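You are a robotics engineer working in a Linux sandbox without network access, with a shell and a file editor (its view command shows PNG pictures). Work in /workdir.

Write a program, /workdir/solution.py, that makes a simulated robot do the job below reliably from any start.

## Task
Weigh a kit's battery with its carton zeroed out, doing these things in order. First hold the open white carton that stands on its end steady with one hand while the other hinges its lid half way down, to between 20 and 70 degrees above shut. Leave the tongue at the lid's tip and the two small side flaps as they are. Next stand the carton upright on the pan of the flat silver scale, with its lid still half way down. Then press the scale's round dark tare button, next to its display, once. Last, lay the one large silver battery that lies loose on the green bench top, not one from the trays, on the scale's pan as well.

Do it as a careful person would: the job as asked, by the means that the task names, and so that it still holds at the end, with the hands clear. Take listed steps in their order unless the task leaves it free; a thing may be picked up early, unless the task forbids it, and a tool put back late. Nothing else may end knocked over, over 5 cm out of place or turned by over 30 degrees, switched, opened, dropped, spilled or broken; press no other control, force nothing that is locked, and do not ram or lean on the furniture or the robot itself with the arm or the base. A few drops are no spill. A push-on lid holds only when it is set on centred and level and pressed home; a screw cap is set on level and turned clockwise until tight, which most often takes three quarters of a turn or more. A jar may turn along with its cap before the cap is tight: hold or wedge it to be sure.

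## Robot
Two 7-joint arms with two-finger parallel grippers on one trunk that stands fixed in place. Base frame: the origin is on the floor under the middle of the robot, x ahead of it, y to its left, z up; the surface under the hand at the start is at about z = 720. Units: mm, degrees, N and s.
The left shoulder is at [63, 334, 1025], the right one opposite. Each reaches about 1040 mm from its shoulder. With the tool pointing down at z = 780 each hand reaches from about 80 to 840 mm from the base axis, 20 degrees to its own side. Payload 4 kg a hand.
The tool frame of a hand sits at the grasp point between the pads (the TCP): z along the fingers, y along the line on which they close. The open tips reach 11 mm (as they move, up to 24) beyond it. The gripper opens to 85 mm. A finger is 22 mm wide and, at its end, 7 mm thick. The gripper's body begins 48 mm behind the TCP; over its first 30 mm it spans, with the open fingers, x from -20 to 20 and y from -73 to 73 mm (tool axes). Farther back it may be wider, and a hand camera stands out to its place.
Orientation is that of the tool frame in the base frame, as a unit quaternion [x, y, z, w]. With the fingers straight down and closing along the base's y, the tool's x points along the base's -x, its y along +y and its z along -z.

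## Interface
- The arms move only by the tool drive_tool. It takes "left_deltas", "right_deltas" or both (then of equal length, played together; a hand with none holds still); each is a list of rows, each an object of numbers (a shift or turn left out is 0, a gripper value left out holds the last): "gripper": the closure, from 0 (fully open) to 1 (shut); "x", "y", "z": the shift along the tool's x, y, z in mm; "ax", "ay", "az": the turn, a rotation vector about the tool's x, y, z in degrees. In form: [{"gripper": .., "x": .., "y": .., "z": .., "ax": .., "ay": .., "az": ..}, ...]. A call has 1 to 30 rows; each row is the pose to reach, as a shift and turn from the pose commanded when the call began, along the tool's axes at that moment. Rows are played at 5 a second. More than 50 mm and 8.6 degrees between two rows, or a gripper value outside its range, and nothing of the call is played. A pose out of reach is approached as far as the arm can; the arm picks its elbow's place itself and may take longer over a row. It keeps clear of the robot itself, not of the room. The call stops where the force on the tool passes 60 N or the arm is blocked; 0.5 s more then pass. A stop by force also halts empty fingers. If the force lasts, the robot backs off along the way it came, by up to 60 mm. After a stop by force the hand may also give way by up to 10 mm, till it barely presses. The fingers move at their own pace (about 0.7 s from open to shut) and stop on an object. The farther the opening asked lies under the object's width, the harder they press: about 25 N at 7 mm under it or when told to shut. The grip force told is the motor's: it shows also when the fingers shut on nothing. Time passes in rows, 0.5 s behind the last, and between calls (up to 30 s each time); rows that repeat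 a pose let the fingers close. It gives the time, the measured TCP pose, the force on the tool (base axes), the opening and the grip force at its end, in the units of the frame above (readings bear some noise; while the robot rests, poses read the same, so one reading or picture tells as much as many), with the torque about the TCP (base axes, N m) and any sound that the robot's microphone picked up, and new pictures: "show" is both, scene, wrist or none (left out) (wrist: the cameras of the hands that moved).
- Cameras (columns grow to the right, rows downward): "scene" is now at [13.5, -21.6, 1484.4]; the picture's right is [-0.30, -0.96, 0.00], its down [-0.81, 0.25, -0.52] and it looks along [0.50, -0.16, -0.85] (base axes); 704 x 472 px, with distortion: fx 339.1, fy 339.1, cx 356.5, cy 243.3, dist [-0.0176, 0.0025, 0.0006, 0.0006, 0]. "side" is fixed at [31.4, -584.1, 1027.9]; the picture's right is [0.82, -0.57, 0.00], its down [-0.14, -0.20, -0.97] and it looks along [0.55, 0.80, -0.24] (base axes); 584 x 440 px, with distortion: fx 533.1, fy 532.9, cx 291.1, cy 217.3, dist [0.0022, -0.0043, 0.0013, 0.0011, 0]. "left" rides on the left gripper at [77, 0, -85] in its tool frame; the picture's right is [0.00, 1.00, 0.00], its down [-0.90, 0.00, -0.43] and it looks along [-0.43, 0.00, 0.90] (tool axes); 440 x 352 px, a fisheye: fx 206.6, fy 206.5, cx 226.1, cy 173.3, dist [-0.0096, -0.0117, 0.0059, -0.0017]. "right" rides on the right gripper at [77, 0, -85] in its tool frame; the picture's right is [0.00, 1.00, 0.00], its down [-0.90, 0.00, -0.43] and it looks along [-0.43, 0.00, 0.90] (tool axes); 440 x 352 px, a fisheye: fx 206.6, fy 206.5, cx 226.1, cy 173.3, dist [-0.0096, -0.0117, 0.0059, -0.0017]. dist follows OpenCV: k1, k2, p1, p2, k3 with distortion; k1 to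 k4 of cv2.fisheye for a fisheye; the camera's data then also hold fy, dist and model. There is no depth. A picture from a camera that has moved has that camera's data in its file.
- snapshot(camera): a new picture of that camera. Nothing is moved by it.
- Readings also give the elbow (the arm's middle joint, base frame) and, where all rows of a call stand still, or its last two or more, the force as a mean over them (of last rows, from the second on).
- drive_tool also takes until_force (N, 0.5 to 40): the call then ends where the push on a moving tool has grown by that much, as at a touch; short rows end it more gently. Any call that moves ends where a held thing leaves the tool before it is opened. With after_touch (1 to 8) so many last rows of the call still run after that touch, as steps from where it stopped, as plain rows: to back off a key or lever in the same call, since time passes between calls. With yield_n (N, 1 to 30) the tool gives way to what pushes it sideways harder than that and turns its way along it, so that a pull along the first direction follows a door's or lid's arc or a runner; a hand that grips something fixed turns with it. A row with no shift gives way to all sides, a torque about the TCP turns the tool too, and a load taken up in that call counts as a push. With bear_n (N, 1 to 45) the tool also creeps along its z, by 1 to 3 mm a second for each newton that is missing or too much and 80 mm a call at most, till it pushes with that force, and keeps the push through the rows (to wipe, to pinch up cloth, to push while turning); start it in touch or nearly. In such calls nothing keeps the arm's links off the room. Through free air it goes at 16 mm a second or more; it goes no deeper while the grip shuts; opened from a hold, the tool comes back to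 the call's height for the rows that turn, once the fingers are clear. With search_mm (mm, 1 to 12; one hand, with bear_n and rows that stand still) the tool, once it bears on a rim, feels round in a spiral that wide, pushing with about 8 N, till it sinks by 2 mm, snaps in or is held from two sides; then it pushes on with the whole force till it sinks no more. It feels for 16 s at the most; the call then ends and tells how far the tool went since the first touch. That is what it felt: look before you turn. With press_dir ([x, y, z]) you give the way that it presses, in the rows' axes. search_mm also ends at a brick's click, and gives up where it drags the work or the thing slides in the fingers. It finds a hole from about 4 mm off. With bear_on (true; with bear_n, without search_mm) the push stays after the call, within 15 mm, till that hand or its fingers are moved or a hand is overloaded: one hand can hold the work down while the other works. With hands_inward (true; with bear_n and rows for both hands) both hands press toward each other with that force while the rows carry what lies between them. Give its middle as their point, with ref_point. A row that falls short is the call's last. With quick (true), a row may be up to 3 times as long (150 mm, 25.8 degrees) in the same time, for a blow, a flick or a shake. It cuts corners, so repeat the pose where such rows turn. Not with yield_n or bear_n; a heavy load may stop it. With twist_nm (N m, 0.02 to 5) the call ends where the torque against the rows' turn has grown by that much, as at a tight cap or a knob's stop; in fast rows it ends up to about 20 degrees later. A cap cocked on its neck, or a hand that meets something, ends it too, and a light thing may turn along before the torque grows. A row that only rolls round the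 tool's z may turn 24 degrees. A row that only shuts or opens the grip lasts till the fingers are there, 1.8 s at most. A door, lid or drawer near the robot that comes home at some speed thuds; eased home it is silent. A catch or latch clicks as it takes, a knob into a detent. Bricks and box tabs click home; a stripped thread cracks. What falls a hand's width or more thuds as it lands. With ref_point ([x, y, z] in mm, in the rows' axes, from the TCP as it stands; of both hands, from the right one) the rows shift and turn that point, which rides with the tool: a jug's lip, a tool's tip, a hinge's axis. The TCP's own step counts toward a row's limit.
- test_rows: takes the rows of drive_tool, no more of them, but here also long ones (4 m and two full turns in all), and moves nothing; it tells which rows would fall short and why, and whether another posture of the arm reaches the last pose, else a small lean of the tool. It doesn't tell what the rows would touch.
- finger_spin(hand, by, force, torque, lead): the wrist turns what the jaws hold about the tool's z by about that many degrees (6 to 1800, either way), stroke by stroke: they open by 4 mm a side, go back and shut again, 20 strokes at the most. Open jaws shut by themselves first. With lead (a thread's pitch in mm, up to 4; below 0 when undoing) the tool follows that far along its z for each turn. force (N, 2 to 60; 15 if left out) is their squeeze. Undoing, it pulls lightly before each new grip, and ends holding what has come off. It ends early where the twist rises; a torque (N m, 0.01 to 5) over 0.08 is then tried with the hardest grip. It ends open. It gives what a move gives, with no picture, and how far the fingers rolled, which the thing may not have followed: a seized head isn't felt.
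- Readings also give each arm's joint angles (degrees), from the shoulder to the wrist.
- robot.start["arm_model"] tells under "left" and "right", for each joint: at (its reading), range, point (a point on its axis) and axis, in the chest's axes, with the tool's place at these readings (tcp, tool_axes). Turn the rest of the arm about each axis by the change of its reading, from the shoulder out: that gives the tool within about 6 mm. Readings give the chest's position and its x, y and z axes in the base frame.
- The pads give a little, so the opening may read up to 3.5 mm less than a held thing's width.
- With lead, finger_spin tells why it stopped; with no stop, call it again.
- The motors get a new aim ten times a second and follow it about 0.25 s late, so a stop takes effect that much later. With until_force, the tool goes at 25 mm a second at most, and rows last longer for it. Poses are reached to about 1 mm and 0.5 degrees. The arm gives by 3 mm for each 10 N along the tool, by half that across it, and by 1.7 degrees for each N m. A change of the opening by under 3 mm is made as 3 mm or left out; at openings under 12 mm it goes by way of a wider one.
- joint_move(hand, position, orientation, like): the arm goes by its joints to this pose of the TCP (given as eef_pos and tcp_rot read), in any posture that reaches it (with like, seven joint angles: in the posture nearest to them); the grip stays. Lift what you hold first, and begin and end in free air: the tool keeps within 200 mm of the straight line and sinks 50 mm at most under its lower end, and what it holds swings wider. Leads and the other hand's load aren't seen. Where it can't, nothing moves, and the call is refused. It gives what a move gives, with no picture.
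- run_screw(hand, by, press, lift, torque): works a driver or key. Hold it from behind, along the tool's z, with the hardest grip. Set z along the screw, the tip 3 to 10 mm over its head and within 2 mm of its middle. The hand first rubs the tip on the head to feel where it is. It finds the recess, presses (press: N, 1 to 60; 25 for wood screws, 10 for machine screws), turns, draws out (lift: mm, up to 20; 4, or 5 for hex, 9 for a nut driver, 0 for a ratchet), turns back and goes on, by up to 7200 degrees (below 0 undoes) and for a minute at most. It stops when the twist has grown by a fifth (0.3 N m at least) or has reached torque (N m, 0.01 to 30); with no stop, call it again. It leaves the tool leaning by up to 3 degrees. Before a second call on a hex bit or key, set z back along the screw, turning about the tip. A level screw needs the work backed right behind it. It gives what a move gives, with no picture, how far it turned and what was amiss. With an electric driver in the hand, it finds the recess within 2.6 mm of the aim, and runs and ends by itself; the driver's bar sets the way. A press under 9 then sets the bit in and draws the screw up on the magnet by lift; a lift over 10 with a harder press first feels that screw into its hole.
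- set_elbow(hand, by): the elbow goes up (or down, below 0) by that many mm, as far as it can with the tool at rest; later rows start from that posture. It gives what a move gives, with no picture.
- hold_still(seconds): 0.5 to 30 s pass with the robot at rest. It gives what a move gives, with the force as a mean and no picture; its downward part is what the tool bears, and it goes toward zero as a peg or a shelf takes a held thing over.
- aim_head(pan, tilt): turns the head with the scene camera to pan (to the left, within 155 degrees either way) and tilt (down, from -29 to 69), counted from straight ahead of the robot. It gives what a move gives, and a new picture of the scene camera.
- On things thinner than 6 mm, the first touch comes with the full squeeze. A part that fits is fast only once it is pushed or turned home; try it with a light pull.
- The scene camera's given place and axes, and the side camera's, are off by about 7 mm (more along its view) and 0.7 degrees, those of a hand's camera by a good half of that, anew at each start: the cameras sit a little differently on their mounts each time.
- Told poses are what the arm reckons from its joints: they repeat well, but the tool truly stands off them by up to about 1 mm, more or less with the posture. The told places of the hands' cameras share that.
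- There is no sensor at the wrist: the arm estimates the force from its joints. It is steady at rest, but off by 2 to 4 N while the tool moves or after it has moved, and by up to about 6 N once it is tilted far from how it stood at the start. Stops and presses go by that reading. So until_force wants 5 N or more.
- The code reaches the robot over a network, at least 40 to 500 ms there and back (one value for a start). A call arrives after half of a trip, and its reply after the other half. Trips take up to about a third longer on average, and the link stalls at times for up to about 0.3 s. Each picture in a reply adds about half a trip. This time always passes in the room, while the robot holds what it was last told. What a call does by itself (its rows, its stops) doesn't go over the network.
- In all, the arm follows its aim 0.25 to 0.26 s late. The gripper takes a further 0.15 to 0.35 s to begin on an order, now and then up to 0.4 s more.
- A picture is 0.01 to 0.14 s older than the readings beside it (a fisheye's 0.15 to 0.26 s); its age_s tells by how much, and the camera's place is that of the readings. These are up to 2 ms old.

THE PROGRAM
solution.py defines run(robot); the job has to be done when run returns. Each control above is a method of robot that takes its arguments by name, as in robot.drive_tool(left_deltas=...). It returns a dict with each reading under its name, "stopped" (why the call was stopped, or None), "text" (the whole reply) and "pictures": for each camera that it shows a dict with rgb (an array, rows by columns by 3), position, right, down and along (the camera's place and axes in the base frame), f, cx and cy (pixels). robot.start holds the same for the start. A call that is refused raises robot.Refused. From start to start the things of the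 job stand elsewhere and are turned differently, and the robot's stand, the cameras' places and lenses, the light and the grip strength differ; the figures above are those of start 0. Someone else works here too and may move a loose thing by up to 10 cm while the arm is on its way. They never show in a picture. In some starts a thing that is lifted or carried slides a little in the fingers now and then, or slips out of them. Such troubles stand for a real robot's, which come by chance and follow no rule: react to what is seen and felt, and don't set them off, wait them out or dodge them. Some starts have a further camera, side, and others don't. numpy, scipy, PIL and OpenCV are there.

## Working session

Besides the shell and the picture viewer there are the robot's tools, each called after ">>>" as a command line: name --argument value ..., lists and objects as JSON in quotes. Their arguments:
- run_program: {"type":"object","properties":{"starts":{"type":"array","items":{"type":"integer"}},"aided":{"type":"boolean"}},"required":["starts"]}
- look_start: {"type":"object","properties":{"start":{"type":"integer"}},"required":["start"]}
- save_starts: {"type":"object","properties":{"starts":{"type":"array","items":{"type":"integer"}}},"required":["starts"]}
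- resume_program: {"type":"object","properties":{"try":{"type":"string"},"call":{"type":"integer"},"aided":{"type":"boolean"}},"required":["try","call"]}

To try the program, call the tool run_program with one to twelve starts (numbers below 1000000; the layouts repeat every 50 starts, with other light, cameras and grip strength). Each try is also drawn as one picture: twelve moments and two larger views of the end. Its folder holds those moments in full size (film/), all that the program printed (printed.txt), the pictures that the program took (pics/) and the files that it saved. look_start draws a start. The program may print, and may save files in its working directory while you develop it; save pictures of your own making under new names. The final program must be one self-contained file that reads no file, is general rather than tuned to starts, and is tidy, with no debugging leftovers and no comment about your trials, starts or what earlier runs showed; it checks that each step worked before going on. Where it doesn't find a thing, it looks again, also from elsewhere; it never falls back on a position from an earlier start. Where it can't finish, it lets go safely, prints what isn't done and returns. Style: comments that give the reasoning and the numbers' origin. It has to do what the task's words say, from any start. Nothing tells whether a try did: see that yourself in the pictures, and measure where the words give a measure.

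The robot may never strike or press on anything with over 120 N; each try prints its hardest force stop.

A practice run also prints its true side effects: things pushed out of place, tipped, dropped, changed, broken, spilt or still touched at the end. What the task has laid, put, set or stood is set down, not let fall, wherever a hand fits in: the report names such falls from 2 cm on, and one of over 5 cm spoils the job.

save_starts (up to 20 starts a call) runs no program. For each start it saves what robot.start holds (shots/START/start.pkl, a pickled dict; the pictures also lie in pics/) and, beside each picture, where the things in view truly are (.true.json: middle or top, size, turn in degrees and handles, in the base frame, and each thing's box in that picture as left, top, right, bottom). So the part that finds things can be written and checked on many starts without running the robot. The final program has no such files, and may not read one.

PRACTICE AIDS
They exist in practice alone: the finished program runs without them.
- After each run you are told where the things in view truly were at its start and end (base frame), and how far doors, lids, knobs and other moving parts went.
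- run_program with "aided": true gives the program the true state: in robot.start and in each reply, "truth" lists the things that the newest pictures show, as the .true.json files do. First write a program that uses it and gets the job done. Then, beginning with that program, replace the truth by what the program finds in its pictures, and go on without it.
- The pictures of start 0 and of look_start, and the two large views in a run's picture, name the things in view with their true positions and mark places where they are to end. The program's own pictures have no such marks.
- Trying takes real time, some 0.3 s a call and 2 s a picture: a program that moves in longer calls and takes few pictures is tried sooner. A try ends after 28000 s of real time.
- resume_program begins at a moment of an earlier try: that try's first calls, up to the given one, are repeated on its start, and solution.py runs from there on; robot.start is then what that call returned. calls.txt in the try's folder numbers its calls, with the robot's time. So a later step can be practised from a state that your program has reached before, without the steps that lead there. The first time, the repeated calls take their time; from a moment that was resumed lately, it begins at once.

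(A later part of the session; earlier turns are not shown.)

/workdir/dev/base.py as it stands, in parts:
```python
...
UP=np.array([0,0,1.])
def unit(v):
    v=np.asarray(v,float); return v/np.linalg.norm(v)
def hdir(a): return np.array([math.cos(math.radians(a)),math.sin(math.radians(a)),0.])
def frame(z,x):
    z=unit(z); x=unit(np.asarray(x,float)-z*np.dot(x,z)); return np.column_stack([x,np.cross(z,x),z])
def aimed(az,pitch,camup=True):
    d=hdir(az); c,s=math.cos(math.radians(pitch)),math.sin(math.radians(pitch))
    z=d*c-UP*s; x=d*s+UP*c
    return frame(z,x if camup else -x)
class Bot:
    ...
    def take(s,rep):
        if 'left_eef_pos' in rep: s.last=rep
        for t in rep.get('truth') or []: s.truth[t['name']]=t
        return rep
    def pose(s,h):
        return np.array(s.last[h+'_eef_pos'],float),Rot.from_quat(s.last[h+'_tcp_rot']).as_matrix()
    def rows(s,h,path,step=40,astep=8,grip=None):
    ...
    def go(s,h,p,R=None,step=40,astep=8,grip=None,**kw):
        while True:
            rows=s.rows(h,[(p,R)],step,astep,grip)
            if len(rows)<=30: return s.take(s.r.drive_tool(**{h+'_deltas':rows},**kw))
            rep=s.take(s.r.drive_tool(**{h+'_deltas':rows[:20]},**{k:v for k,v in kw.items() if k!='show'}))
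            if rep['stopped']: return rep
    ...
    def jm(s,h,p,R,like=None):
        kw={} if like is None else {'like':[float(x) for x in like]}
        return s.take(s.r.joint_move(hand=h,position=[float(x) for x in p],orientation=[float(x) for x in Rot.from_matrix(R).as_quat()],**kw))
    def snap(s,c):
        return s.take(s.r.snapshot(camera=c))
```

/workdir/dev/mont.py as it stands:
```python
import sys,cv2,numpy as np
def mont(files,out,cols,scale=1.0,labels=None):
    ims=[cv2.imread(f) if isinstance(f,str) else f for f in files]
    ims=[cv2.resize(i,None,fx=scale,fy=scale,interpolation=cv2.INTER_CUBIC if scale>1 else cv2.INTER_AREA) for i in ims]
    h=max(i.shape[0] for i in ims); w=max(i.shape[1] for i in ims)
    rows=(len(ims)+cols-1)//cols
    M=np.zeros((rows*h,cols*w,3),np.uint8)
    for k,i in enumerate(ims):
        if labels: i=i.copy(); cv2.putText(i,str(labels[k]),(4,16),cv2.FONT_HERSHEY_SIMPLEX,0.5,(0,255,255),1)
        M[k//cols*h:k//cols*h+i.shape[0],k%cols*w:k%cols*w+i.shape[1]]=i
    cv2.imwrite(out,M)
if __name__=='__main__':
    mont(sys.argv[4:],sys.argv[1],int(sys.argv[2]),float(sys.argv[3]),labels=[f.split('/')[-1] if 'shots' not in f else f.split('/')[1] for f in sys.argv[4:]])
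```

>>> resume_program --try "runs/003_start0" --call 19 --aided true

```text
start 0: the program ran to its end; ended at 181 s after 38 calls; force stops 0; side effects: carton is still touched; picture: runs/004_start0/film.png
truly, at the start (base frame, mm): bar-marked carton middle [408.0, 95.0, 769.0], turned -93.0 degrees; bar-marked carton lid middle [424.0, 94.0, 827.0], turned to 118.0 degrees (shut 0.0, open 150.0); packing scale pan top [618.0, 130.0, 738.0], turned -90.0 degrees; packing scale tare button middle [514.0, 75.0, 739.0], slid to -0.0 (shut 0.0, open 2.0); large battery middle [242.0, -103.0, 724.0], turned -113.0 degrees; kit tub lid middle [560.0, -335.0, 826.0], turned 90.0 degrees; rubber stamp middle [530.0, -30.0, 759.0], turned 95.0 degrees; ink pad middle [580.0, -150.0, 728.0], turned 90.0 degrees; bar-marked carton plain-side flap middle [408.0, 63.0, 824.0], turned to 100.0 degrees (shut 0.0, open 120.0); clear kit tub middle [560.0, -335.0, 770.0], turned 90.0 degrees; bar-marked carton tongue middle [431.0, 94.0, 841.0], turned to 106.0 degrees (shut 18.0, open 108.0); sealed kit carton middle [530.0, 350.0, 731.0], turned 170.0 degrees; sealed kit carton middle [520.0, 480.0, 731.0], turned -175.0 degrees; bar-marked carton seam-side flap middle [412.0, 127.0, 824.0], turned to 100.0 degrees (shut 0.0, open 120.0); parts scoop middle [720.0, -15.0, 741.0], turned -175.0 degrees; lot card middle [750.0, -150.0, 720.0], turned 99.0 degrees
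truly, at the end (base frame, mm): bar-marked carton middle [408.0, 95.0, 769.0], turned -93.0 degrees; bar-marked carton lid middle [427.0, 94.0, 824.0], turned to 144.9 degrees (shut 0.0, open 150.0); packing scale pan top [618.0, 130.0, 738.0], turned -90.0 degrees; packing scale tare button middle [514.0, 75.0, 739.0], slid to -0.0 (shut 0.0, open 2.0); large battery middle [242.0, -103.0, 724.0], turned -113.0 degrees; bar-marked carton seam-side flap middle [412.0, 127.0, 824.0], turned to 98.4 degrees (shut 0.0, open 120.0); bar-marked carton tongue middle [437.0, 94.0, 835.0], turned to 68.0 degrees (shut 18.0, open 108.0); bar-marked carton plain-side flap middle [408.0, 63.0, 824.0], turned to 98.4 degrees (shut 0.0, open 120.0); rubber stamp middle [530.0, -30.0, 759.0], turned 95.0 degrees; packing scale middle [600.0, 130.0, 729.0], turned -90.0 degrees; sealed kit carton middle [530.0, 350.0, 731.0], turned 170.0 degrees; ink pad middle [580.0, -150.0, 728.0], turned 90.0 degrees; parts scoop middle [720.0, -15.0, 741.0], turned -175.0 degrees; sealed kit carton middle [520.0, 480.0, 731.0], turned -175.0 degrees; lot card middle [750.0, -150.0, 720.0], turned 99.0 degrees; black parts bag middle [718.0, 431.0, 742.0]
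truly, parts that move: bar-marked carton lid turns from 0 (shut) to 150 (open) degrees: 118 at the start, 117 to 149.9 on the way, 144.9 at the end; packing scale tare button slides from 0 (shut) to 2 (open) mm: -0 at the start, -0 to -0 on the way, -0 at the end; bar-marked carton plain-side flap turns from 0 (shut) to 120 (open) degrees: 100 at the start, 98.4 to 100 on the way, 98.4 at the end; bar-marked carton tongue turns from 18 (shut) to 108 (open) degrees: 106 at the start, 62.6 to 106.1 on the way, 68 at the end; bar-marked carton seam-side flap turns from 0 (shut) to 120 (open) degrees: 100 at the start, 98.4 to 100 on the way, 98.4 at the end
0]
right hand out of reach, approached as far as the arm can: row 10 (row 10: joint 6, 7 at its end (1 is at the shoulder); short by 22.0 mm and 7.0 degrees)
right joints allow a turn about the tool's z of: [360.0, 0.0]
chest position: [0.2, 0.0, 1024.7]
chest axes: [[1.0, 0.0, 0.0], [0.0, 1.0, 0.0], [0.0, 0.0, 1.0]]
head pan, tilt: [5.0, 59.9]
pre 41.6 lid 117.8 tongue 106.0 99.9 99.9 [408.0, 95.0, 769.0] 0 [1.6, 0.3, -0.7] None
at(nopic) 90 43.3 lid 117.8 tongue 106.0 99.9 99.9 [408.0, 95.0, 769.0] 0 [2.5, -0.3, -1.0] None
at 90 43.3 lid 117.8 tongue 106.0 99.9 99.9 [408.0, 95.0, 769.0] 0 [2.5, -0.3, -1.0] None
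rel 44.6 lid 117.7 tongue 106.0 99.9 99.9 [408.0, 95.0, 769.0] 0 [3.0, -1.0, -0.8] None
5s 50.5 lid 117.6 tongue 106.0 99.8 99.8 [408.0, 95.0, 769.0] 0 [3.0, -1.1, -0.7] None
at(nopic) 60 51.6 lid 117.6 tongue 106.1 99.8 99.8 [408.0, 95.0, 769.0] 0 [2.4, 0.4, -0.1] None
at 60 51.6 lid 117.6 tongue 106.1 99.8 99.8 [408.0, 95.0, 769.0] 0 [2.4, 0.4, -0.1] None
rel 52.9 lid 117.5 tongue 106.1 99.8 99.8 [408.0, 95.0, 769.0] 0 [2.1, 0.4, -0.4] None
5s 58.8 lid 117.4 tongue 106.1 99.7 99.7 [408.0, 95.0, 769.0] 0 [2.2, 0.5, -0.3] None
at(nopic) 40 59.9 lid 117.4 tongue 106.1 99.7 99.7 [408.0, 95.0, 769.0] 0 [2.0, -2.2, -0.7] None
at 40 59.9 lid 117.4 tongue 106.1 99.7 99.7 [408.0, 95.0, 769.0] 0 [2.0, -2.2, -0.7] None
rel 61.4 lid 117.3 tongue 106.1 99.7 99.7 [408.0, 95.0, 769.0] 0 [1.8, -1.8, -0.9] None
5s 67.3 lid 117.2 tongue 106.1 99.6 99.6 [408.0, 95.0, 769.0] 0 [1.4, -2.0, -1.0] None
at(nopic) 25 68.3 lid 117.2 tongue 106.1 99.6 99.6 [408.0, 95.0, 769.0] 0 [1.1, -3.5, -0.6] None
at 25 68.3 lid 117.2 tongue 106.1 99.6 99.6 [408.0, 95.0, 769.0] 0 [1.1, -3.5, -0.6] None
rel 70.0 lid 117.1 tongue 106.1 99.6 99.6 [408.0, 95.0, 769.0] 0 [0.1, -2.8, 0.3] None
5s 76.0 lid 117.0 tongue 106.1 99.5 99.5 [408.0, 95.0, 769.0] 0 [0.1, -2.7, -0.2] None
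at(nopic) 15 76.9 lid 117.0 tongue 106.1 99.5 99.5 [408.0, 95.0, 769.0] 0 [0.0, -3.1, -0.4] None
at 15 76.9 lid 117.0 tongue 106.1 99.5 99.5 [408.0, 95.0, 769.0] 0 [0.0, -3.1, -0.4] None
rel 81.2 lid 149.9 tongue 62.6 99.5 99.5 [408.0, 95.0, 769.0] 0 [-0.2, -0.1, -0.6] None
5s 87.1 lid 149.6 tongue 62.9 99.4 99.4 [408.0, 95.0, 769.0] 0 [-0.3, -0.2, -0.6] None
30s 118.8 lid 147.9 tongue 64.7 99.1 99.1 [408.0, 95.0, 769.0] 0 [0.5, 0.9, -2.9] None
30s 149.8 lid 146.4 tongue 66.4 98.8 98.8 [408.0, 95.0, 769.0] 0 [0.5, 0.9, -3.2] None
30s 180.7 lid 144.9 tongue 67.9 98.4 98.4 [408.0, 95.0, 769.0] 0 [0.6, 0.5, -3.3] None
```

```bash
cd /workdir; cat > dev/kin0.py <<'E'
import pickle,numpy as np
from scipy.spatial.transform import Rotation as Rot
np.set_printoptions(precision=2,suppress=True,linewidth=150)
for s in (0,7):
  d=pickle.load(open(f'shots/{s}/start.pkl','rb'))
  for h in ('left','right'):
    m=d['arm_model'][h]
    R=np.eye(3);t=np.zeros(3);P=[];A=[]
    for i in range(7):
        p=np.array(m['point'][i]);a=np.array(m['axis'][i]);a/=np.linalg.norm(a)
        P.append(R@p+t);A.append(R@a)
        Q=Rot.from_rotvec(a*np.radians(-m['at'][i])).as_matrix()
        t=R@(p-Q@p)+t;R=R@Q
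    print(h);print(np.hstack([P,A]));print(R@m['tcp']+t);print((R@np.array(m['tool_axes']).T))
E
python3 dev/kin0.py | head -26; grep -n 'right_joint\|right_eef' runs/004_start0/printed.txt
```

```text
left
[[  60.    330.   -128.4     0.      0.     -1.  ]
 [  60.05  335.36    0.     -0.      1.      0.  ]
 [  60.01  341.77  210.39   -0.      0.      1.  ]
 [  59.97  335.43  420.76   -0.      1.      0.  ]
 [  59.98  329.04  629.18   -0.     -0.      1.  ]
 [  59.99  328.82  735.14    0.      1.      0.  ]
 [  60.01  328.65  902.54   -0.      0.      1.  ]]
[  60.01  328.67 1044.65]
[[-1. -0. -0.]
 [ 0. -1.  0.]
 [-0.  0.  1.]]
right
[[  60.   -330.   -128.4     0.      0.      1.  ]
 [  59.98 -335.4    -0.      0.      1.      0.  ]
 [  59.95 -341.71  210.39    0.     -0.     -1.  ]
 [  59.95 -335.36  420.71    0.      1.      0.  ]
 [  59.93 -329.02  629.13   -0.      0.     -1.  ]
 [  59.86 -328.92  735.06   -0.      1.      0.  ]
 [  59.84 -328.64  902.56    0.      0.     -1.  ]]
[  59.89 -328.59 1044.56]
[[-1.  0. -0.]
 [-0. -1. -0.]
 [-0. -0.  1.]]
left
[[  60.    330.   -128.4     0.      0.     -1.  ]
10:right_eef_pos: [485.6, 19.5, 907.6]
16:right_joint angles: [11.2, 86.1, -114.7, 47.4, 72.4, 117.1, 174.9]
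```

```bash
cd /workdir; cat > dev/kin.py <<'E'
class Kin:
    def __init__(s,start,h):
        m=start['arm_model'][h]; R=np.eye(3);t=np.zeros(3);P=[];A=[]
        for i in range(7):
            p=np.array(m['point'][i]);a=unit(m['axis'][i])
            P.append(R@p+t);A.append(R@a)
            Q=Rot.from_rotvec(a*np.radians(-m['at'][i])).as_matrix()
            t=R@(p-Q@p)+t;R=R@Q
        s.sign=np.round(np.sum(A,axis=1)); s.lim=np.array(m['range'],float)
        s.S=P[1]+np.array(start['chest position'])
        s.L1=P[3][2]-P[1][2]; s.L2=P[5][2]-P[3][2]; s.L3=(R@m['tcp']+t)[2]-P[5][2]
        s.R0=np.round(R@np.array(m['tool_axes']).T)
    def ik(s,p,R,n=90):
        W=p-R[:,2]*s.L3; D=np.linalg.norm(W-s.S); w=(W-s.S)/D
        if D>s.L1+s.L2-2 or D<150: return np.zeros((0,7)),np.zeros((0,3)),W
        a=(D*D+s.L1**2-s.L2**2)/(2*D); r=math.sqrt(s.L1**2-a*a)
        e1=unit(UP-w*w[2]+1e-9); e2=np.cross(w,e1); t=np.arange(n)*2*np.pi/n
        E=s.S+a*w+r*(np.cos(t)[:,None]*e1+np.sin(t)[:,None]*e2)
        U=(E-s.S)/s.L1; F=(W-E)/s.L2; Y=np.cross(U,F); Y/=np.linalg.norm(Y,axis=1)[:,None]
        def zyz(M,sg): return np.stack([np.arctan2(sg*M[:,1,2],sg*M[:,0,2]),sg*np.arccos(np.clip(M[:,2,2],-1,1)),np.arctan2(sg*M[:,2,1],-sg*M[:,2,0])],1)
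        A=np.stack([np.cross(Y,U),Y,U],2); B=np.stack([np.cross(Y,F),Y,F],1)@R@s.R0.T
        q4=np.arccos(np.sum(U*F,1))[:,None]
        Q=np.vstack([np.hstack([zyz(A,i),q4,zyz(B,j)]) for i in (1,-1) for j in (1,-1)])
        return np.degrees(Q)*s.sign,np.tile(E,(4,1)),W
    def margin(s,Q): return np.minimum(Q-s.lim[:,0],s.lim[:,1]-Q).min(-1)
E
cat > dev/k1.py <<'E'
exec(open('dev/base.py').read());exec(open('dev/kin.py').read())
import pickle
np.set_printoptions(precision=0,suppress=True,linewidth=170)
d=pickle.load(open('shots/0/start.pkl','rb'))
K={h:Kin(d,h) for h in('left','right')}
R=aimed(-93,20); q=np.array([105.4, -97.3, 88.4, 112.4, 32.4, 59.7, 72.1])
path=[np.array(x) for x in([416.1,249.8,901.4],[413,183.1,797.3],[409.2,109.1,770])]
for a,b in zip(path,path[1:]):
    for t in np.linspace(0,1,10):
        Q,E,W=K['left'].ik(a+(b-a)*t,R,3600); i=np.argmin(((Q-q)**2).sum(1)); q=Q[i]
    print(q,E[i])
for pitch in (20,30,40):
  print('pitch',pitch)
  for C in ([360,-20],[370,110],[440,60],[510,20],[500,200]):
    for h in K:
        out=[]
        for az in range(-135,136,15):
            R=aimed(az,pitch); p=np.array([*C,770.])-hdir(az)*16
            m=[]
            for pp in (p,p-R[:,2]*110):
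                Q,E,W=K[h].ik(pp,R); ok=E[:,2]>950 if len(E) else []
                m.append(K[h].margin(Q[ok]).max() if np.any(ok) else -99)
            out.append(min(m))
        print(C,h[0],np.array(out))
E
python3 dev/k1.py
```

```text
[ 113. -105.   99.  114.   44.   47.   73.] [219. 708. 913.]
[ 122. -107.  104.  116.   51.   34.   68.] [276. 675. 902.]
pitch 20
[360, -20] l [ 37.  46.  31.  15.  -3. -99. -99.  -9.   8.  26.  41.  44.  23.  -5. -99. -99. -99. -99. -99.]
[360, -20] r [-99. -99. -99. -99. -99.   9.  30.  47.  33.  19.   2. -15. -99. -18.  -1.  17.  31.  45.  34.]
[370, 110] l [ 25.  43.  33.  20.   7.  -8. -99. -99. -11.   5.  18.  31.  44.  29.  11.  -9. -99. -99. -99.]
[370, 110] r [-99. -99. -99. -99. -99. -99. -99.  30.  49.  43.  23.   5. -10. -12.  -1.  16.  36.  48.  39.]
[440, 60] l [ 15.  38.  46.  31.  14.  -4. -99. -99.  -7.  10.  28.  43.  43.  20. -99. -99. -99. -99. -99.]
[440, 60] r [-99. -99. -99. -99. -99. -99.  17.  44.  50.  31.  12.  -4. -12.  -6.  10.  28.  48.  47.  22.]
[510, 20] l [-99.  29.  48.  44.  23.   5.  -9. -11.  -0.  17.  37.  48.  38.   6. -99. -99. -99. -99. -99.]
[510, 20] r [-99. -99. -99. -99. -99. -99.  29.  48.  45.  24.   6.  -6.  -7.   5.  22.  42.  49.  33. -99.]
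[500, 200] l [-99.  10.  33.  48.  33.  18.  -0. -17. -99. -12.   5.  23.  37.  47.  27.   3. -99. -99. -99.]
[500, 200] r [-99. -99. -99. -99. -99. -99. -99. -99.  46.  54.  38.  21.  12.  13.  25.  43.  52.  41. -99.]
pitch 30
[360, -20] l [ 44.  42.  28.  11.  -7. -99. -99. -13.   5.  23.  37.  51.  31.  10. -99. -99. -99. -99. -99.]
[360, -20] r [-99. -99. -99. -99.  -1.  20.  38.  43.  29.  16.  -2. -99. -99. -99.  -6.  12.  27.  41.  42.]
[370, 110] l [ 34.  42.  29.  16.   3. -15. -99. -99. -99.  -1.  13.  26.  39.  37.  21.   5. -11. -99. -99.]
[370, 110] r [-99. -99. -99. -99. -99. -99.   9.  37.  55.  40.  20.   3. -10. -13.  -2.  14.  33.  50.  46.]
[440, 60] l [ 25.  46.  42.  28.  10.  -8. -99. -99. -11.   7.  25.  39.  50.  29.   7. -99. -99. -99. -99.]
[440, 60] r [-99. -99. -99. -99. -99. -99.  26.  51.  47.  29.  11.  -5. -13.  -7.   8.  26.  45.  51.  31.]
[510, 20] l [  7.  37.  54.  40.  21.   4.  -9. -12.  -1.  15.  34.  52.  45.  19. -99. -99. -99. -99. -99.]
[510, 20] r [-99. -99. -99. -99. -99. -99.  37.  55.  42.  22.   6.  -6.  -7.   4.  20.  39.  56.  40.   8.]
[500, 200] l [ -3.  21.  41.  44.  30.  14.  -4. -99. -99. -17.   1.  19.  34.  48.  35.  15. -99. -99. -99.]
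[500, 200] r [-99. -99. -99. -99. -99. -99. -99. -99.  51.  59.  38.  23.  14.  15.  26.  43.  57.  47. -99.]
pitch 40
[360, -20] l [ 51.  39.  26.  10.  -5. -99. -99. -11.   5.  21.  35.  48.  39.  21.   2. -99. -99. -99. -99.]
[360, -20] r [-99. -99. -99.  -4.  13.  29.  46.  39.  27.  14.  -2. -99. -99. -99.  -6.  11.  25.  37.  49.]
[370, 110] l [ 42.  37.  25.  13.   0. -17. -99. -99. -99.  -3.  11.  23.  35.  45.  31.  18.   6.  -3. -10.]
[370, 110] r [-99. -99. -99. -99. -99. -99.  21.  44.  53.  38.  21.   6.  -4.  -6.   2.  16.  32.  48.  52.]
[440, 60] l [ 34.  52.  39.  26.  10.  -6. -99. -99.  -9.   7.  23.  36.  49.  37.  19.  -2. -99. -99. -99.]
[440, 60] r [-99. -99. -99. -99. -99.   8.  34.  56.  46.  29.  13.   0.  -6.  -1.  11.  26.  44.  58.  38.]
[510, 20] l [ 20.  43.  55.  39.  22.   7.  -3.  -5.   3.  17.  33.  50.  51.  28. -99. -99. -99. -99. -99.]
[510, 20] r [-99. -99. -99. -99. -99.  18.  43.  58.  41.  24.  10.   0.  -0.   8.  22.  39.  56.  46.  21.]
[500, 200] l [ 12.  30.  48.  41.  28.  13.  -3. -18. -99. -14.   1.  17.  31.  44.  43.  25.   7. -99. -99.]
[500, 200] r [-99. -99. -99. -99. -99. -99. -99.  22.  56.  60.  41.  28.  21.  22.  31.  46.  62.  51. -99.]
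```

```bash
cd /workdir; cat > dev/cam.py <<'E'
class View:
    def __init__(s,pic):
        s.rgb=np.asarray(pic['rgb']); s.pos=np.array(pic['position'],float)
        s.R=np.array([pic['right'],pic['down'],pic['along']],float)
        s.f=np.array([pic['f'],pic.get('fy',pic['f'])]); s.c=np.array([pic['cx'],pic['cy']])
        s.k=np.array(pic['dist'],float); s.fish=pic['model']=='fisheye'
    def proj(s,P):
        Q=(np.asarray(P,float)-s.pos)@s.R.T; x,y,z=Q[...,0],Q[...,1],Q[...,2]; k=s.k
        if s.fish:
            r=np.hypot(x,y)+1e-9; t=np.arctan2(r,z); t2=np.minimum(t*t,2.0)
            g=t*(1+t2*(k[0]+t2*(k[1]+t2*(k[2]+t2*k[3]))))/r
            return np.stack([x*g,y*g],-1)*s.f+s.c
        z=np.maximum(z,1e-3); x=x/z; y=y/z; r2=np.minimum(x*x+y*y,4.0); g=1+r2*(k[0]+r2*(k[1]+r2*k[4]))
        return np.stack([x*g+2*k[2]*x*y+k[3]*(r2+2*x*x),y*g+k[2]*(r2+2*y*y)+2*k[3]*x*y],-1)*s.f+s.c
    def rays(s,px):
        px=np.asarray(px,float).reshape(-1,1,2); K=np.array([[s.f[0],0,s.c[0]],[0,s.f[1],s.c[1]],[0,0,1]])
        n=(cv2.fisheye.undistortPoints(px,K,s.k) if s.fish else cv2.undistortPoints(px,K,s.k))[:,0]
        d=np.c_[n,np.ones(len(n))]@s.R
        return d/np.linalg.norm(d,axis=1)[:,None]
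    def hit(s,px,z):
        d=s.rays(px); return s.pos+d*((z-s.pos[2])/d[:,2])[:,None]
E
cat > dev/util.py <<'E'
import json,glob,os,pickle,sys
sys.path.insert(0,'/workdir/dev')
from mont import mont
def loadpic(f):
    import cv2
    d=json.load(open(f[:-4]+'.json')); d['rgb']=cv2.imread(f)[:,:,::-1].copy(); return d
def tri(vs,pxs):
    import numpy as np
    A=np.zeros((3,3));b=np.zeros(3)
    for v,p in zip(vs,pxs):
        d=v.rays([p])[0];M=np.eye(3)-np.outer(d,d);A+=M;b+=M@v.pos
    return np.linalg.solve(A,b)
E
cat > dev/t.py <<'E'
exec(open('dev/base.py').read());exec(open('dev/cam.py').read());exec(open('dev/util.py').read())
np.set_printoptions(precision=0,suppress=True)
L=View(loadpic('runs/003_start0/pics/013_left.png')); S=View(loadpic('shots/3/pics/000_scene.png'))
print('mast foot',tri([L,S],[((1420-748)/1.7,(862-598)/1.7),(1057-704,937-472)]))
L2=View(loadpic('runs/003_start0/pics/014_left.png'))
for z in (740,760): print('platform edge',L.hit([((1226-748)/1.7,(733-598)/1.7)],z),'arm foot',L.hit([((1292-748)/1.7,(755-598)/1.7)],z),'mast',L.hit([((1420-748)/1.7,(862-598)/1.7)],z))
E
python3 dev/t.py
cat > dev/e2.py <<'E'
def run(robot):
    b=Bot(robot); b.snap('left')
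    K=Kin(START,'right')
    c=b.truth['bar-marked carton']; C=np.array(c['centre']); yaw=c['yaw']
    u=hdir(yaw); v=hdir(yaw+90); H=C+v*11+UP*49
    def e(t): return -v*math.cos(math.radians(t))+UP*math.sin(math.radians(t))
    def n(t): return e(t+90)
    def tip(th,phi,r=13):
        R=frame(-e(phi),u)
        return H+u*6+e(th)*r+e(phi)*24+n(phi)*7,R
    def st(tag):
        t=b.truth; print(tag,b.last['time_s'],'lid',t['bar-marked carton lid']['now'],'tongue',t['bar-marked carton tongue']['now'],t['bar-marked carton plain-side flap']['now'],t['bar-marked carton seam-side flap']['now'],t['bar-marked carton']['centre'],t['bar-marked carton']['tilt'],b.last['right_ft_force'],b.last['stopped'],b.last['right_joint angles'])
    p,R=tip(118,90); p=p+v*25
    Q,E,W=K.ik(p+UP*90,R); m=K.margin(Q)-1000*(E[:,2]<1050); i=np.argmax(m); print(Q[i],m[i],E[i])
    b.jm('right',p+UP*90,R,Q[i])
    b.go('right',p,R,step=20); b.snap('left'); b.snap('right'); b.snap('side'); st('pre')
    prev=118
    for th in (90,60,45,30):
        path=[tip(t,90) for t in np.linspace(prev,th,4)]
        b.take(robot.drive_tool(right_deltas=b.rows('right',path,2,4))); b.snap('left'); st('at %d'%th); print(np.round(b.pose('right')[0]-path[-1][0],1))
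        b.snap('right');b.snap('side')
        path=[tip(t,90) for t in np.linspace(th,th+40,3)]
        b.take(robot.drive_tool(right_deltas=b.rows('right',path,5,4))); st('rel')
        b.take(robot.hold_still(seconds=5)); st('5s')
        prev=th+40
    b.go('right',b.pose('right')[0]+UP*60)
    for i in range(3):
        b.take(robot.hold_still(seconds=30)); st('30s')
    b.snap('left')
E
python3 - <<'E'
import pickle
d=pickle.load(open('/workdir/shots/0/start.pkl','rb'))
open('/workdir/dev/start_const.py','w').write('START='+repr({'arm_model':d['arm_model'],'chest position':d['chest position']})+'\n')
E
cat dev/base.py dev/kin.py dev/start_const.py dev/e2.py > solution.py
```

```text
mast foot [-37.  11. 749.]
platform edge [[ 164. -458.  740.]] arm foot [[  40. -353.  740.]] mast [[-54.  -0. 740.]]
platform edge [[ 183. -400.  760.]] arm foot [[  69. -303.  760.]] mast [[-18.  23. 760.]]
```

>>> resume_program --try "runs/003_start0" --call 19 --aided true

```text
start 0: the program ran to its end; ended at 192 s after 35 calls; force stops 0; side effects: carton is still touched; picture: runs/005_start0/film.png
truly, at the start (base frame, mm): bar-marked carton middle [408.0, 95.0, 769.0], turned -93.0 degrees; bar-marked carton lid middle [424.0, 94.0, 827.0], turned to 118.0 degrees (shut 0.0, open 150.0); packing scale pan top [618.0, 130.0, 738.0], turned -90.0 degrees; packing scale tare button middle [514.0, 75.0, 739.0], slid to -0.0 (shut 0.0, open 2.0); large battery middle [242.0, -103.0, 724.0], turned -113.0 degrees; kit tub lid middle [560.0, -335.0, 826.0], turned 90.0 degrees; rubber stamp middle [530.0, -30.0, 759.0], turned 95.0 degrees; ink pad middle [580.0, -150.0, 728.0], turned 90.0 degrees; bar-marked carton plain-side flap middle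 [408.0, 63.0, 824.0], turned to 100.0 degrees (shut 0.0, open 120.0); clear kit tub middle [560.0, -335.0, 770.0], turned 90.0 degrees; bar-marked carton tongue middle [431.0, 94.0, 841.0], turned to 106.0 degrees (shut 18.0, open 108.0); sealed kit carton middle [530.0, 350.0, 731.0], turned 170.0 degrees; sealed kit carton middle [520.0, 480.0, 731.0], turned -175.0 degrees; bar-marked carton seam-side flap middle [412.0, 127.0, 824.0], turned to 100.0 degrees (shut 0.0, open 120.0); parts scoop middle [720.0, -15.0, 741.0], turned -175.0 degrees; lot card middle [750.0, -150.0, 720.0], turned 99.0 degrees
truly, at the end (base frame, mm): bar-marked carton middle [408.0, 95.0, 769.0], turned -93.0 degrees; bar-marked carton lid middle [411.0, 95.0, 824.0], turned to 36.6 degrees (shut 0.0, open 150.0); packing scale pan top [618.0, 130.0, 738.0], turned -90.0 degrees; packing scale tare button middle [514.0, 75.0, 739.0], slid to -0.0 (shut 0.0, open 2.0); large battery middle [242.0, -103.0, 724.0], turned -113.0 degrees; bar-marked carton seam-side flap middle [412.0, 127.0, 824.0], turned to 98.3 degrees (shut 0.0, open 120.0); bar-marked carton tongue middle [398.0, 96.0, 833.0], turned to 106.3 degrees (shut 18.0, open 108.0); bar-marked carton plain-side flap middle [408.0, 63.0, 824.0], turned to 98.3 degrees (shut 0.0, open 120.0); rubber stamp middle [530.0, -30.0, 759.0], turned 95.0 degrees; packing scale middle [600.0, 130.0, 729.0], turned -90.0 degrees; sealed kit carton middle [530.0, 350.0, 731.0], turned 170.0 degrees; ink pad middle [580.0, -150.0, 728.0], turned 90.0 degrees; parts scoop middle [720.0, -15.0, 741.0], turned -175.0 degrees; sealed kit carton middle [520.0, 480.0, 731.0], turned -175.0 degrees; lot card middle [750.0, -150.0, 720.0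], turned 99.0 degrees; black parts bag middle [718.0, 431.0, 742.0]
truly, parts that move: bar-marked carton lid turns from 0 (shut) to 150 (open) degrees: 118 at the start, 31.8 to 118 on the way, 36.6 at the end; packing scale tare button slides from 0 (shut) to 2 (open) mm: -0 at the start, -0 to -0 on the way, -0 at the end; bar-marked carton plain-side flap turns from 0 (shut) to 120 (open) degrees: 100 at the start, 98.3 to 100 on the way, 98.3 at the end; bar-marked carton tongue turns from 18 (shut) to 108 (open) degrees: 106 at the start, 106 to 106.3 on the way, 106.3 at the end; bar-marked carton seam-side flap turns from 0 (shut) to 120 (open) degrees: 100 at the start, 98.3 to 100 on the way, 98.3 at the end
[  54.94962271   42.02294044   16.79404741   65.07089532  -11.58177104
   74.45196259 -132.16840642] 42.54803741223226 [ 221.92822212 -104.83913312 1337.2383376 ]
pre 53.9 lid 117.5 tongue 106.1 99.8 99.8 [408.0, 95.0, 769.0] 0 [-0.1, 0.0, 0.3] None [54.6, 46.1, 15.8, 74.3, -12.8, 61.0, -130.5]
at 90 59.1 lid 74.6 tongue 106.0 99.7 99.7 [408.0, 95.0, 769.0] 0 [2.7, 0.1, -1.7] None [57.6, 43.5, 15.8, 79.5, -12.5, 58.5, -132.1]
[-0.1 -0.3 -0.4]
rel 61.1 lid 74.4 tongue 106.1 99.7 99.7 [408.0, 95.0, 769.0] 0 [-0.5, -0.6, -0.1] None [56.5, 44.6, 15.7, 77.8, -13.0, 59.5, -131.7]
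5s 67.0 lid 74.5 tongue 106.1 99.6 99.6 [408.0, 95.0, 769.0] 0 [-0.7, -0.6, -0.2] None [56.5, 44.6, 15.7, 77.9, -13.0, 59.4, -131.7]
at 60 69.8 lid 56.5 tongue 106.1 99.6 99.6 [408.0, 95.0, 769.0] 0 [0.0, -0.8, 0.2] None [57.9, 43.5, 15.7, 80.0, -12.8, 58.4, -132.3]
[-0.2 -0.  -0.2]
rel 71.9 lid 56.5 tongue 106.1 99.6 99.6 [408.0, 95.0, 769.0] 0 [-0.2, 0.0, -0.7] None [57.4, 43.7, 16.0, 79.0, -12.7, 58.7, -132.4]
5s 77.5 lid 56.7 tongue 106.1 99.5 99.5 [408.0, 95.0, 769.0] 0 [0.0, -0.1, -0.8] None [57.5, 43.7, 16.1, 79.1, -12.7, 58.7, -132.4]
at 45 80.3 lid 48.0 tongue 106.1 99.5 99.5 [408.0, 95.0, 769.0] 0 [1.8, 0.3, 0.6] None [58.4, 43.7, 15.9, 80.0, -12.6, 58.5, -132.7]
[ 0.3 -0.2 -0.2]
rel 82.3 lid 47.1 tongue 106.1 99.5 99.5 [408.0, 95.0, 769.0] 0 [-1.4, -0.6, -1.9] None [57.6, 43.5, 15.9, 79.4, -12.9, 58.6, -132.3]
5s 87.9 lid 47.3 tongue 106.1 99.4 99.4 [408.0, 95.0, 769.0] 0 [-1.4, -0.6, -2.2] None [57.6, 43.5, 15.9, 79.5, -12.9, 58.6, -132.3]
at 30 90.6 lid 31.8 tongue 106.1 99.4 99.4 [408.0, 95.0, 769.0] 0 [0.1, 0.4, 0.7] None [58.5, 43.3, 15.9, 81.5, -13.1, 56.8, -132.7]
[ 0.4 -0.6 -0.3]
rel 92.6 lid 31.9 tongue 106.1 99.3 99.3 [408.0, 95.0, 769.0] 0 [-1.3, -1.2, -1.4] None [58.2, 43.7, 16.2, 79.4, -12.7, 58.8, -132.8]
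5s 98.3 lid 32.1 tongue 106.1 99.3 99.3 [408.0, 95.0, 769.0] 0 [-1.5, -1.2, -1.4] None [58.2, 43.6, 16.2, 79.5, -12.7, 58.8, -132.8]
30s 130.0 lid 33.7 tongue 106.2 99.0 99.0 [408.0, 95.0, 769.0] 0 [2.7, -1.3, -1.0] None [57.6, 39.5, 15.4, 75.0, -10.3, 67.0, -134.6]
30s 160.7 lid 35.2 tongue 106.2 98.6 98.6 [408.0, 95.0, 769.0] 0 [2.7, -1.4, -1.2] None [57.6, 39.5, 15.4, 75.0, -10.3, 67.0, -134.6]
30s 191.4 lid 36.6 tongue 106.3 98.3 98.3 [408.0, 95.0, 769.0] 0 [3.0, -1.7, -1.4] None [57.6, 39.5, 15.4, 75.0, -10.3, 67.0, -134.6]
```

```bash
cd /workdir; P=runs/005_start0/pics; ls $P | grep png | tr '\n' ' '; L=($(ls $P/*_left.png | tail -6)); R=($(ls $P/*_right.png | tail -5)); S=($(ls $P/*_side.png | tail -5)); python3 - <<E
import sys; sys.path.insert(0,'dev')
from mont import mont
import cv2
f="${L[0]} ${L[1]} ${L[3]} ${R[0]} ${R[1]} ${R[3]}".split()
ims=[cv2.imread(x) for x in f]+[cv2.resize(cv2.imread(x)[120:296,150:370],None,fx=2,fy=2,interpolation=cv2.INTER_CUBIC) for x in "${S[0]} ${S[1]} ${S[3]}".split()]
mont(ims,'dev/m.png',3,1.15)
E
```

```text
025_side.png 026_left.png 030_left.png 031_right.png 032_side.png 035_left.png 036_right.png 037_side.png 042_left.png 043_right.png 044_side.png 049_left.png 050_right.png 051_side.png 056_left.png 057_right.png 058_side.png 069_left.png 
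```

View /workdir/dev/m.png

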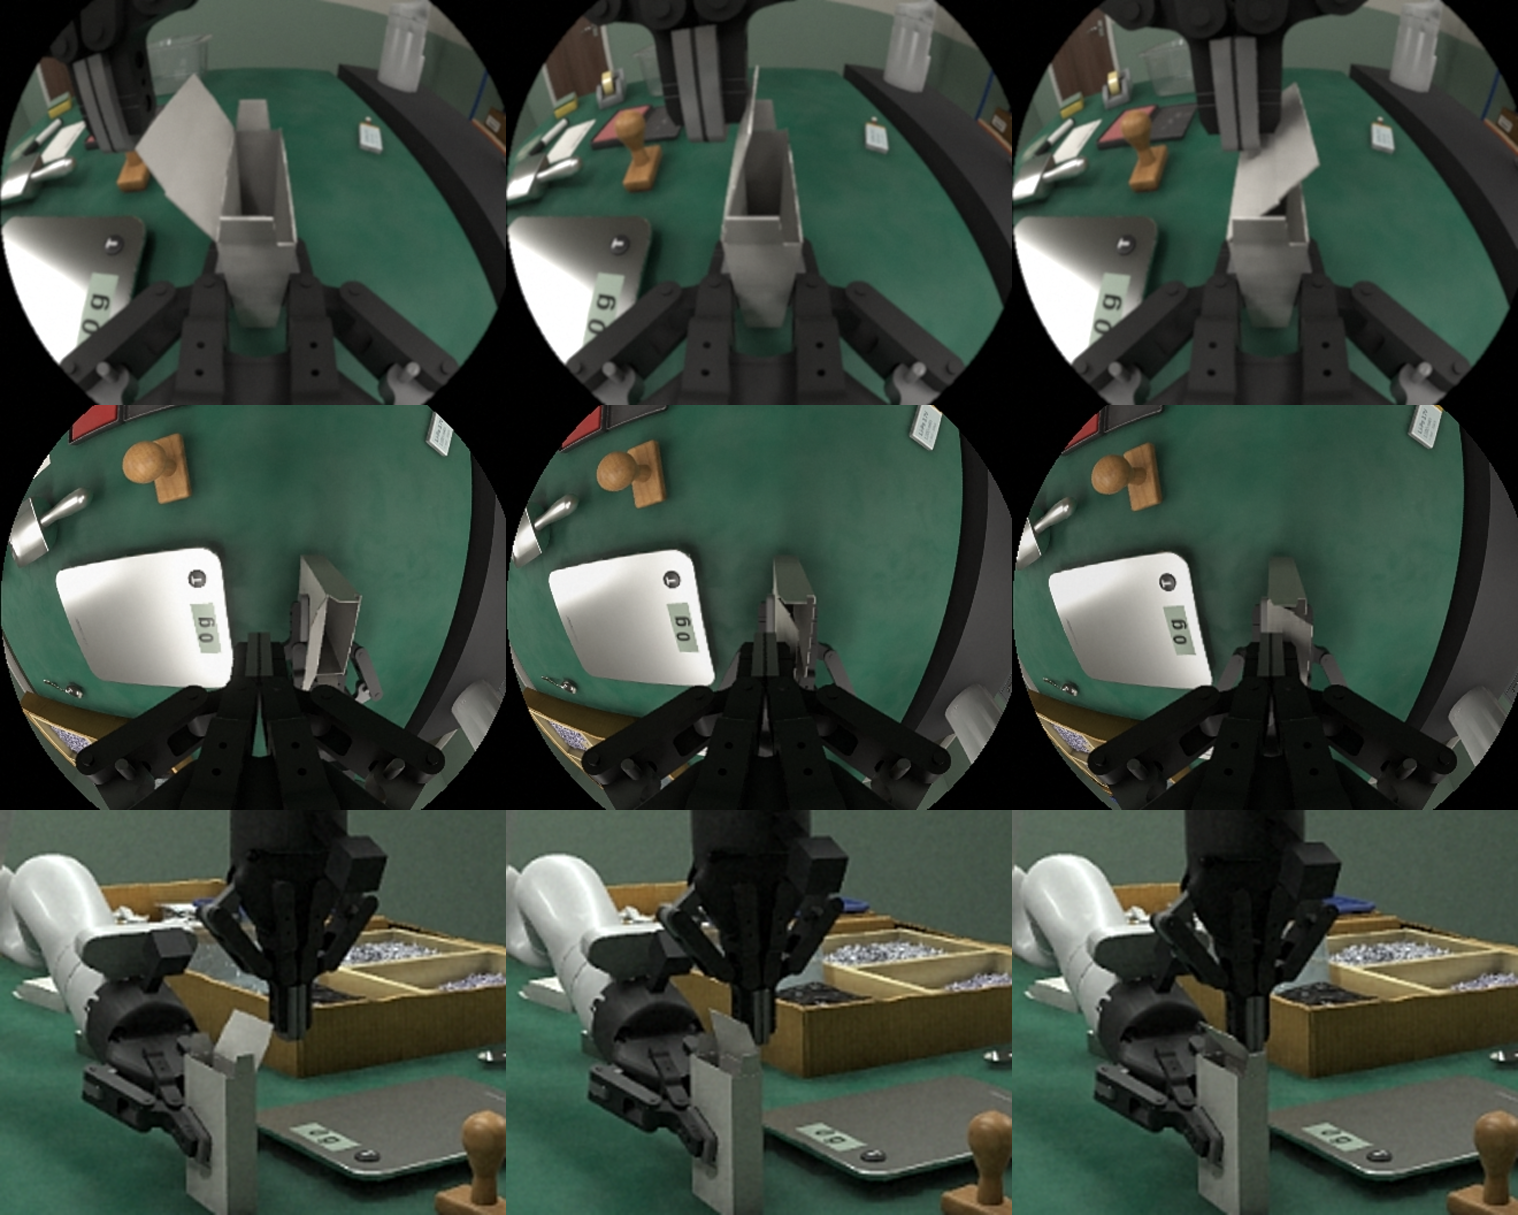

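```bash
cd /workdir; cat > dev/t.py <<'E'
exec(open('dev/base.py').read());exec(open('dev/cam.py').read());exec(open('dev/util.py').read())
ims=[]
for s in range(6,30):
    V=View(loadpic(f'shots/{s}/pics/000_scene.png'))
    T={t['name']:t for t in json.load(open(f'shots/{s}/pics/000_scene.true.json'))['things']}
    c=V.proj(np.array(T['packing scale pan']['top'])+[-170,-110,0]).astype(int)
    P=cv2.copyMakeBorder(V.rgb[:,:,::-1],200,200,200,200,cv2.BORDER_CONSTANT)
    ims.append(P[c[1]+200-100:c[1]+200+90,c[0]+200-110:c[0]+200+110])
mont(ims,'dev/m.png',6,1.2,labels=list(range(6,30)))
mont([f'shots/{s}/pics/000_right.png' for s in range(6,30)],'dev/m2.png',6,0.6,labels=list(range(6,30)))
E
python3 dev/t.py
```

```text
(no output)
```

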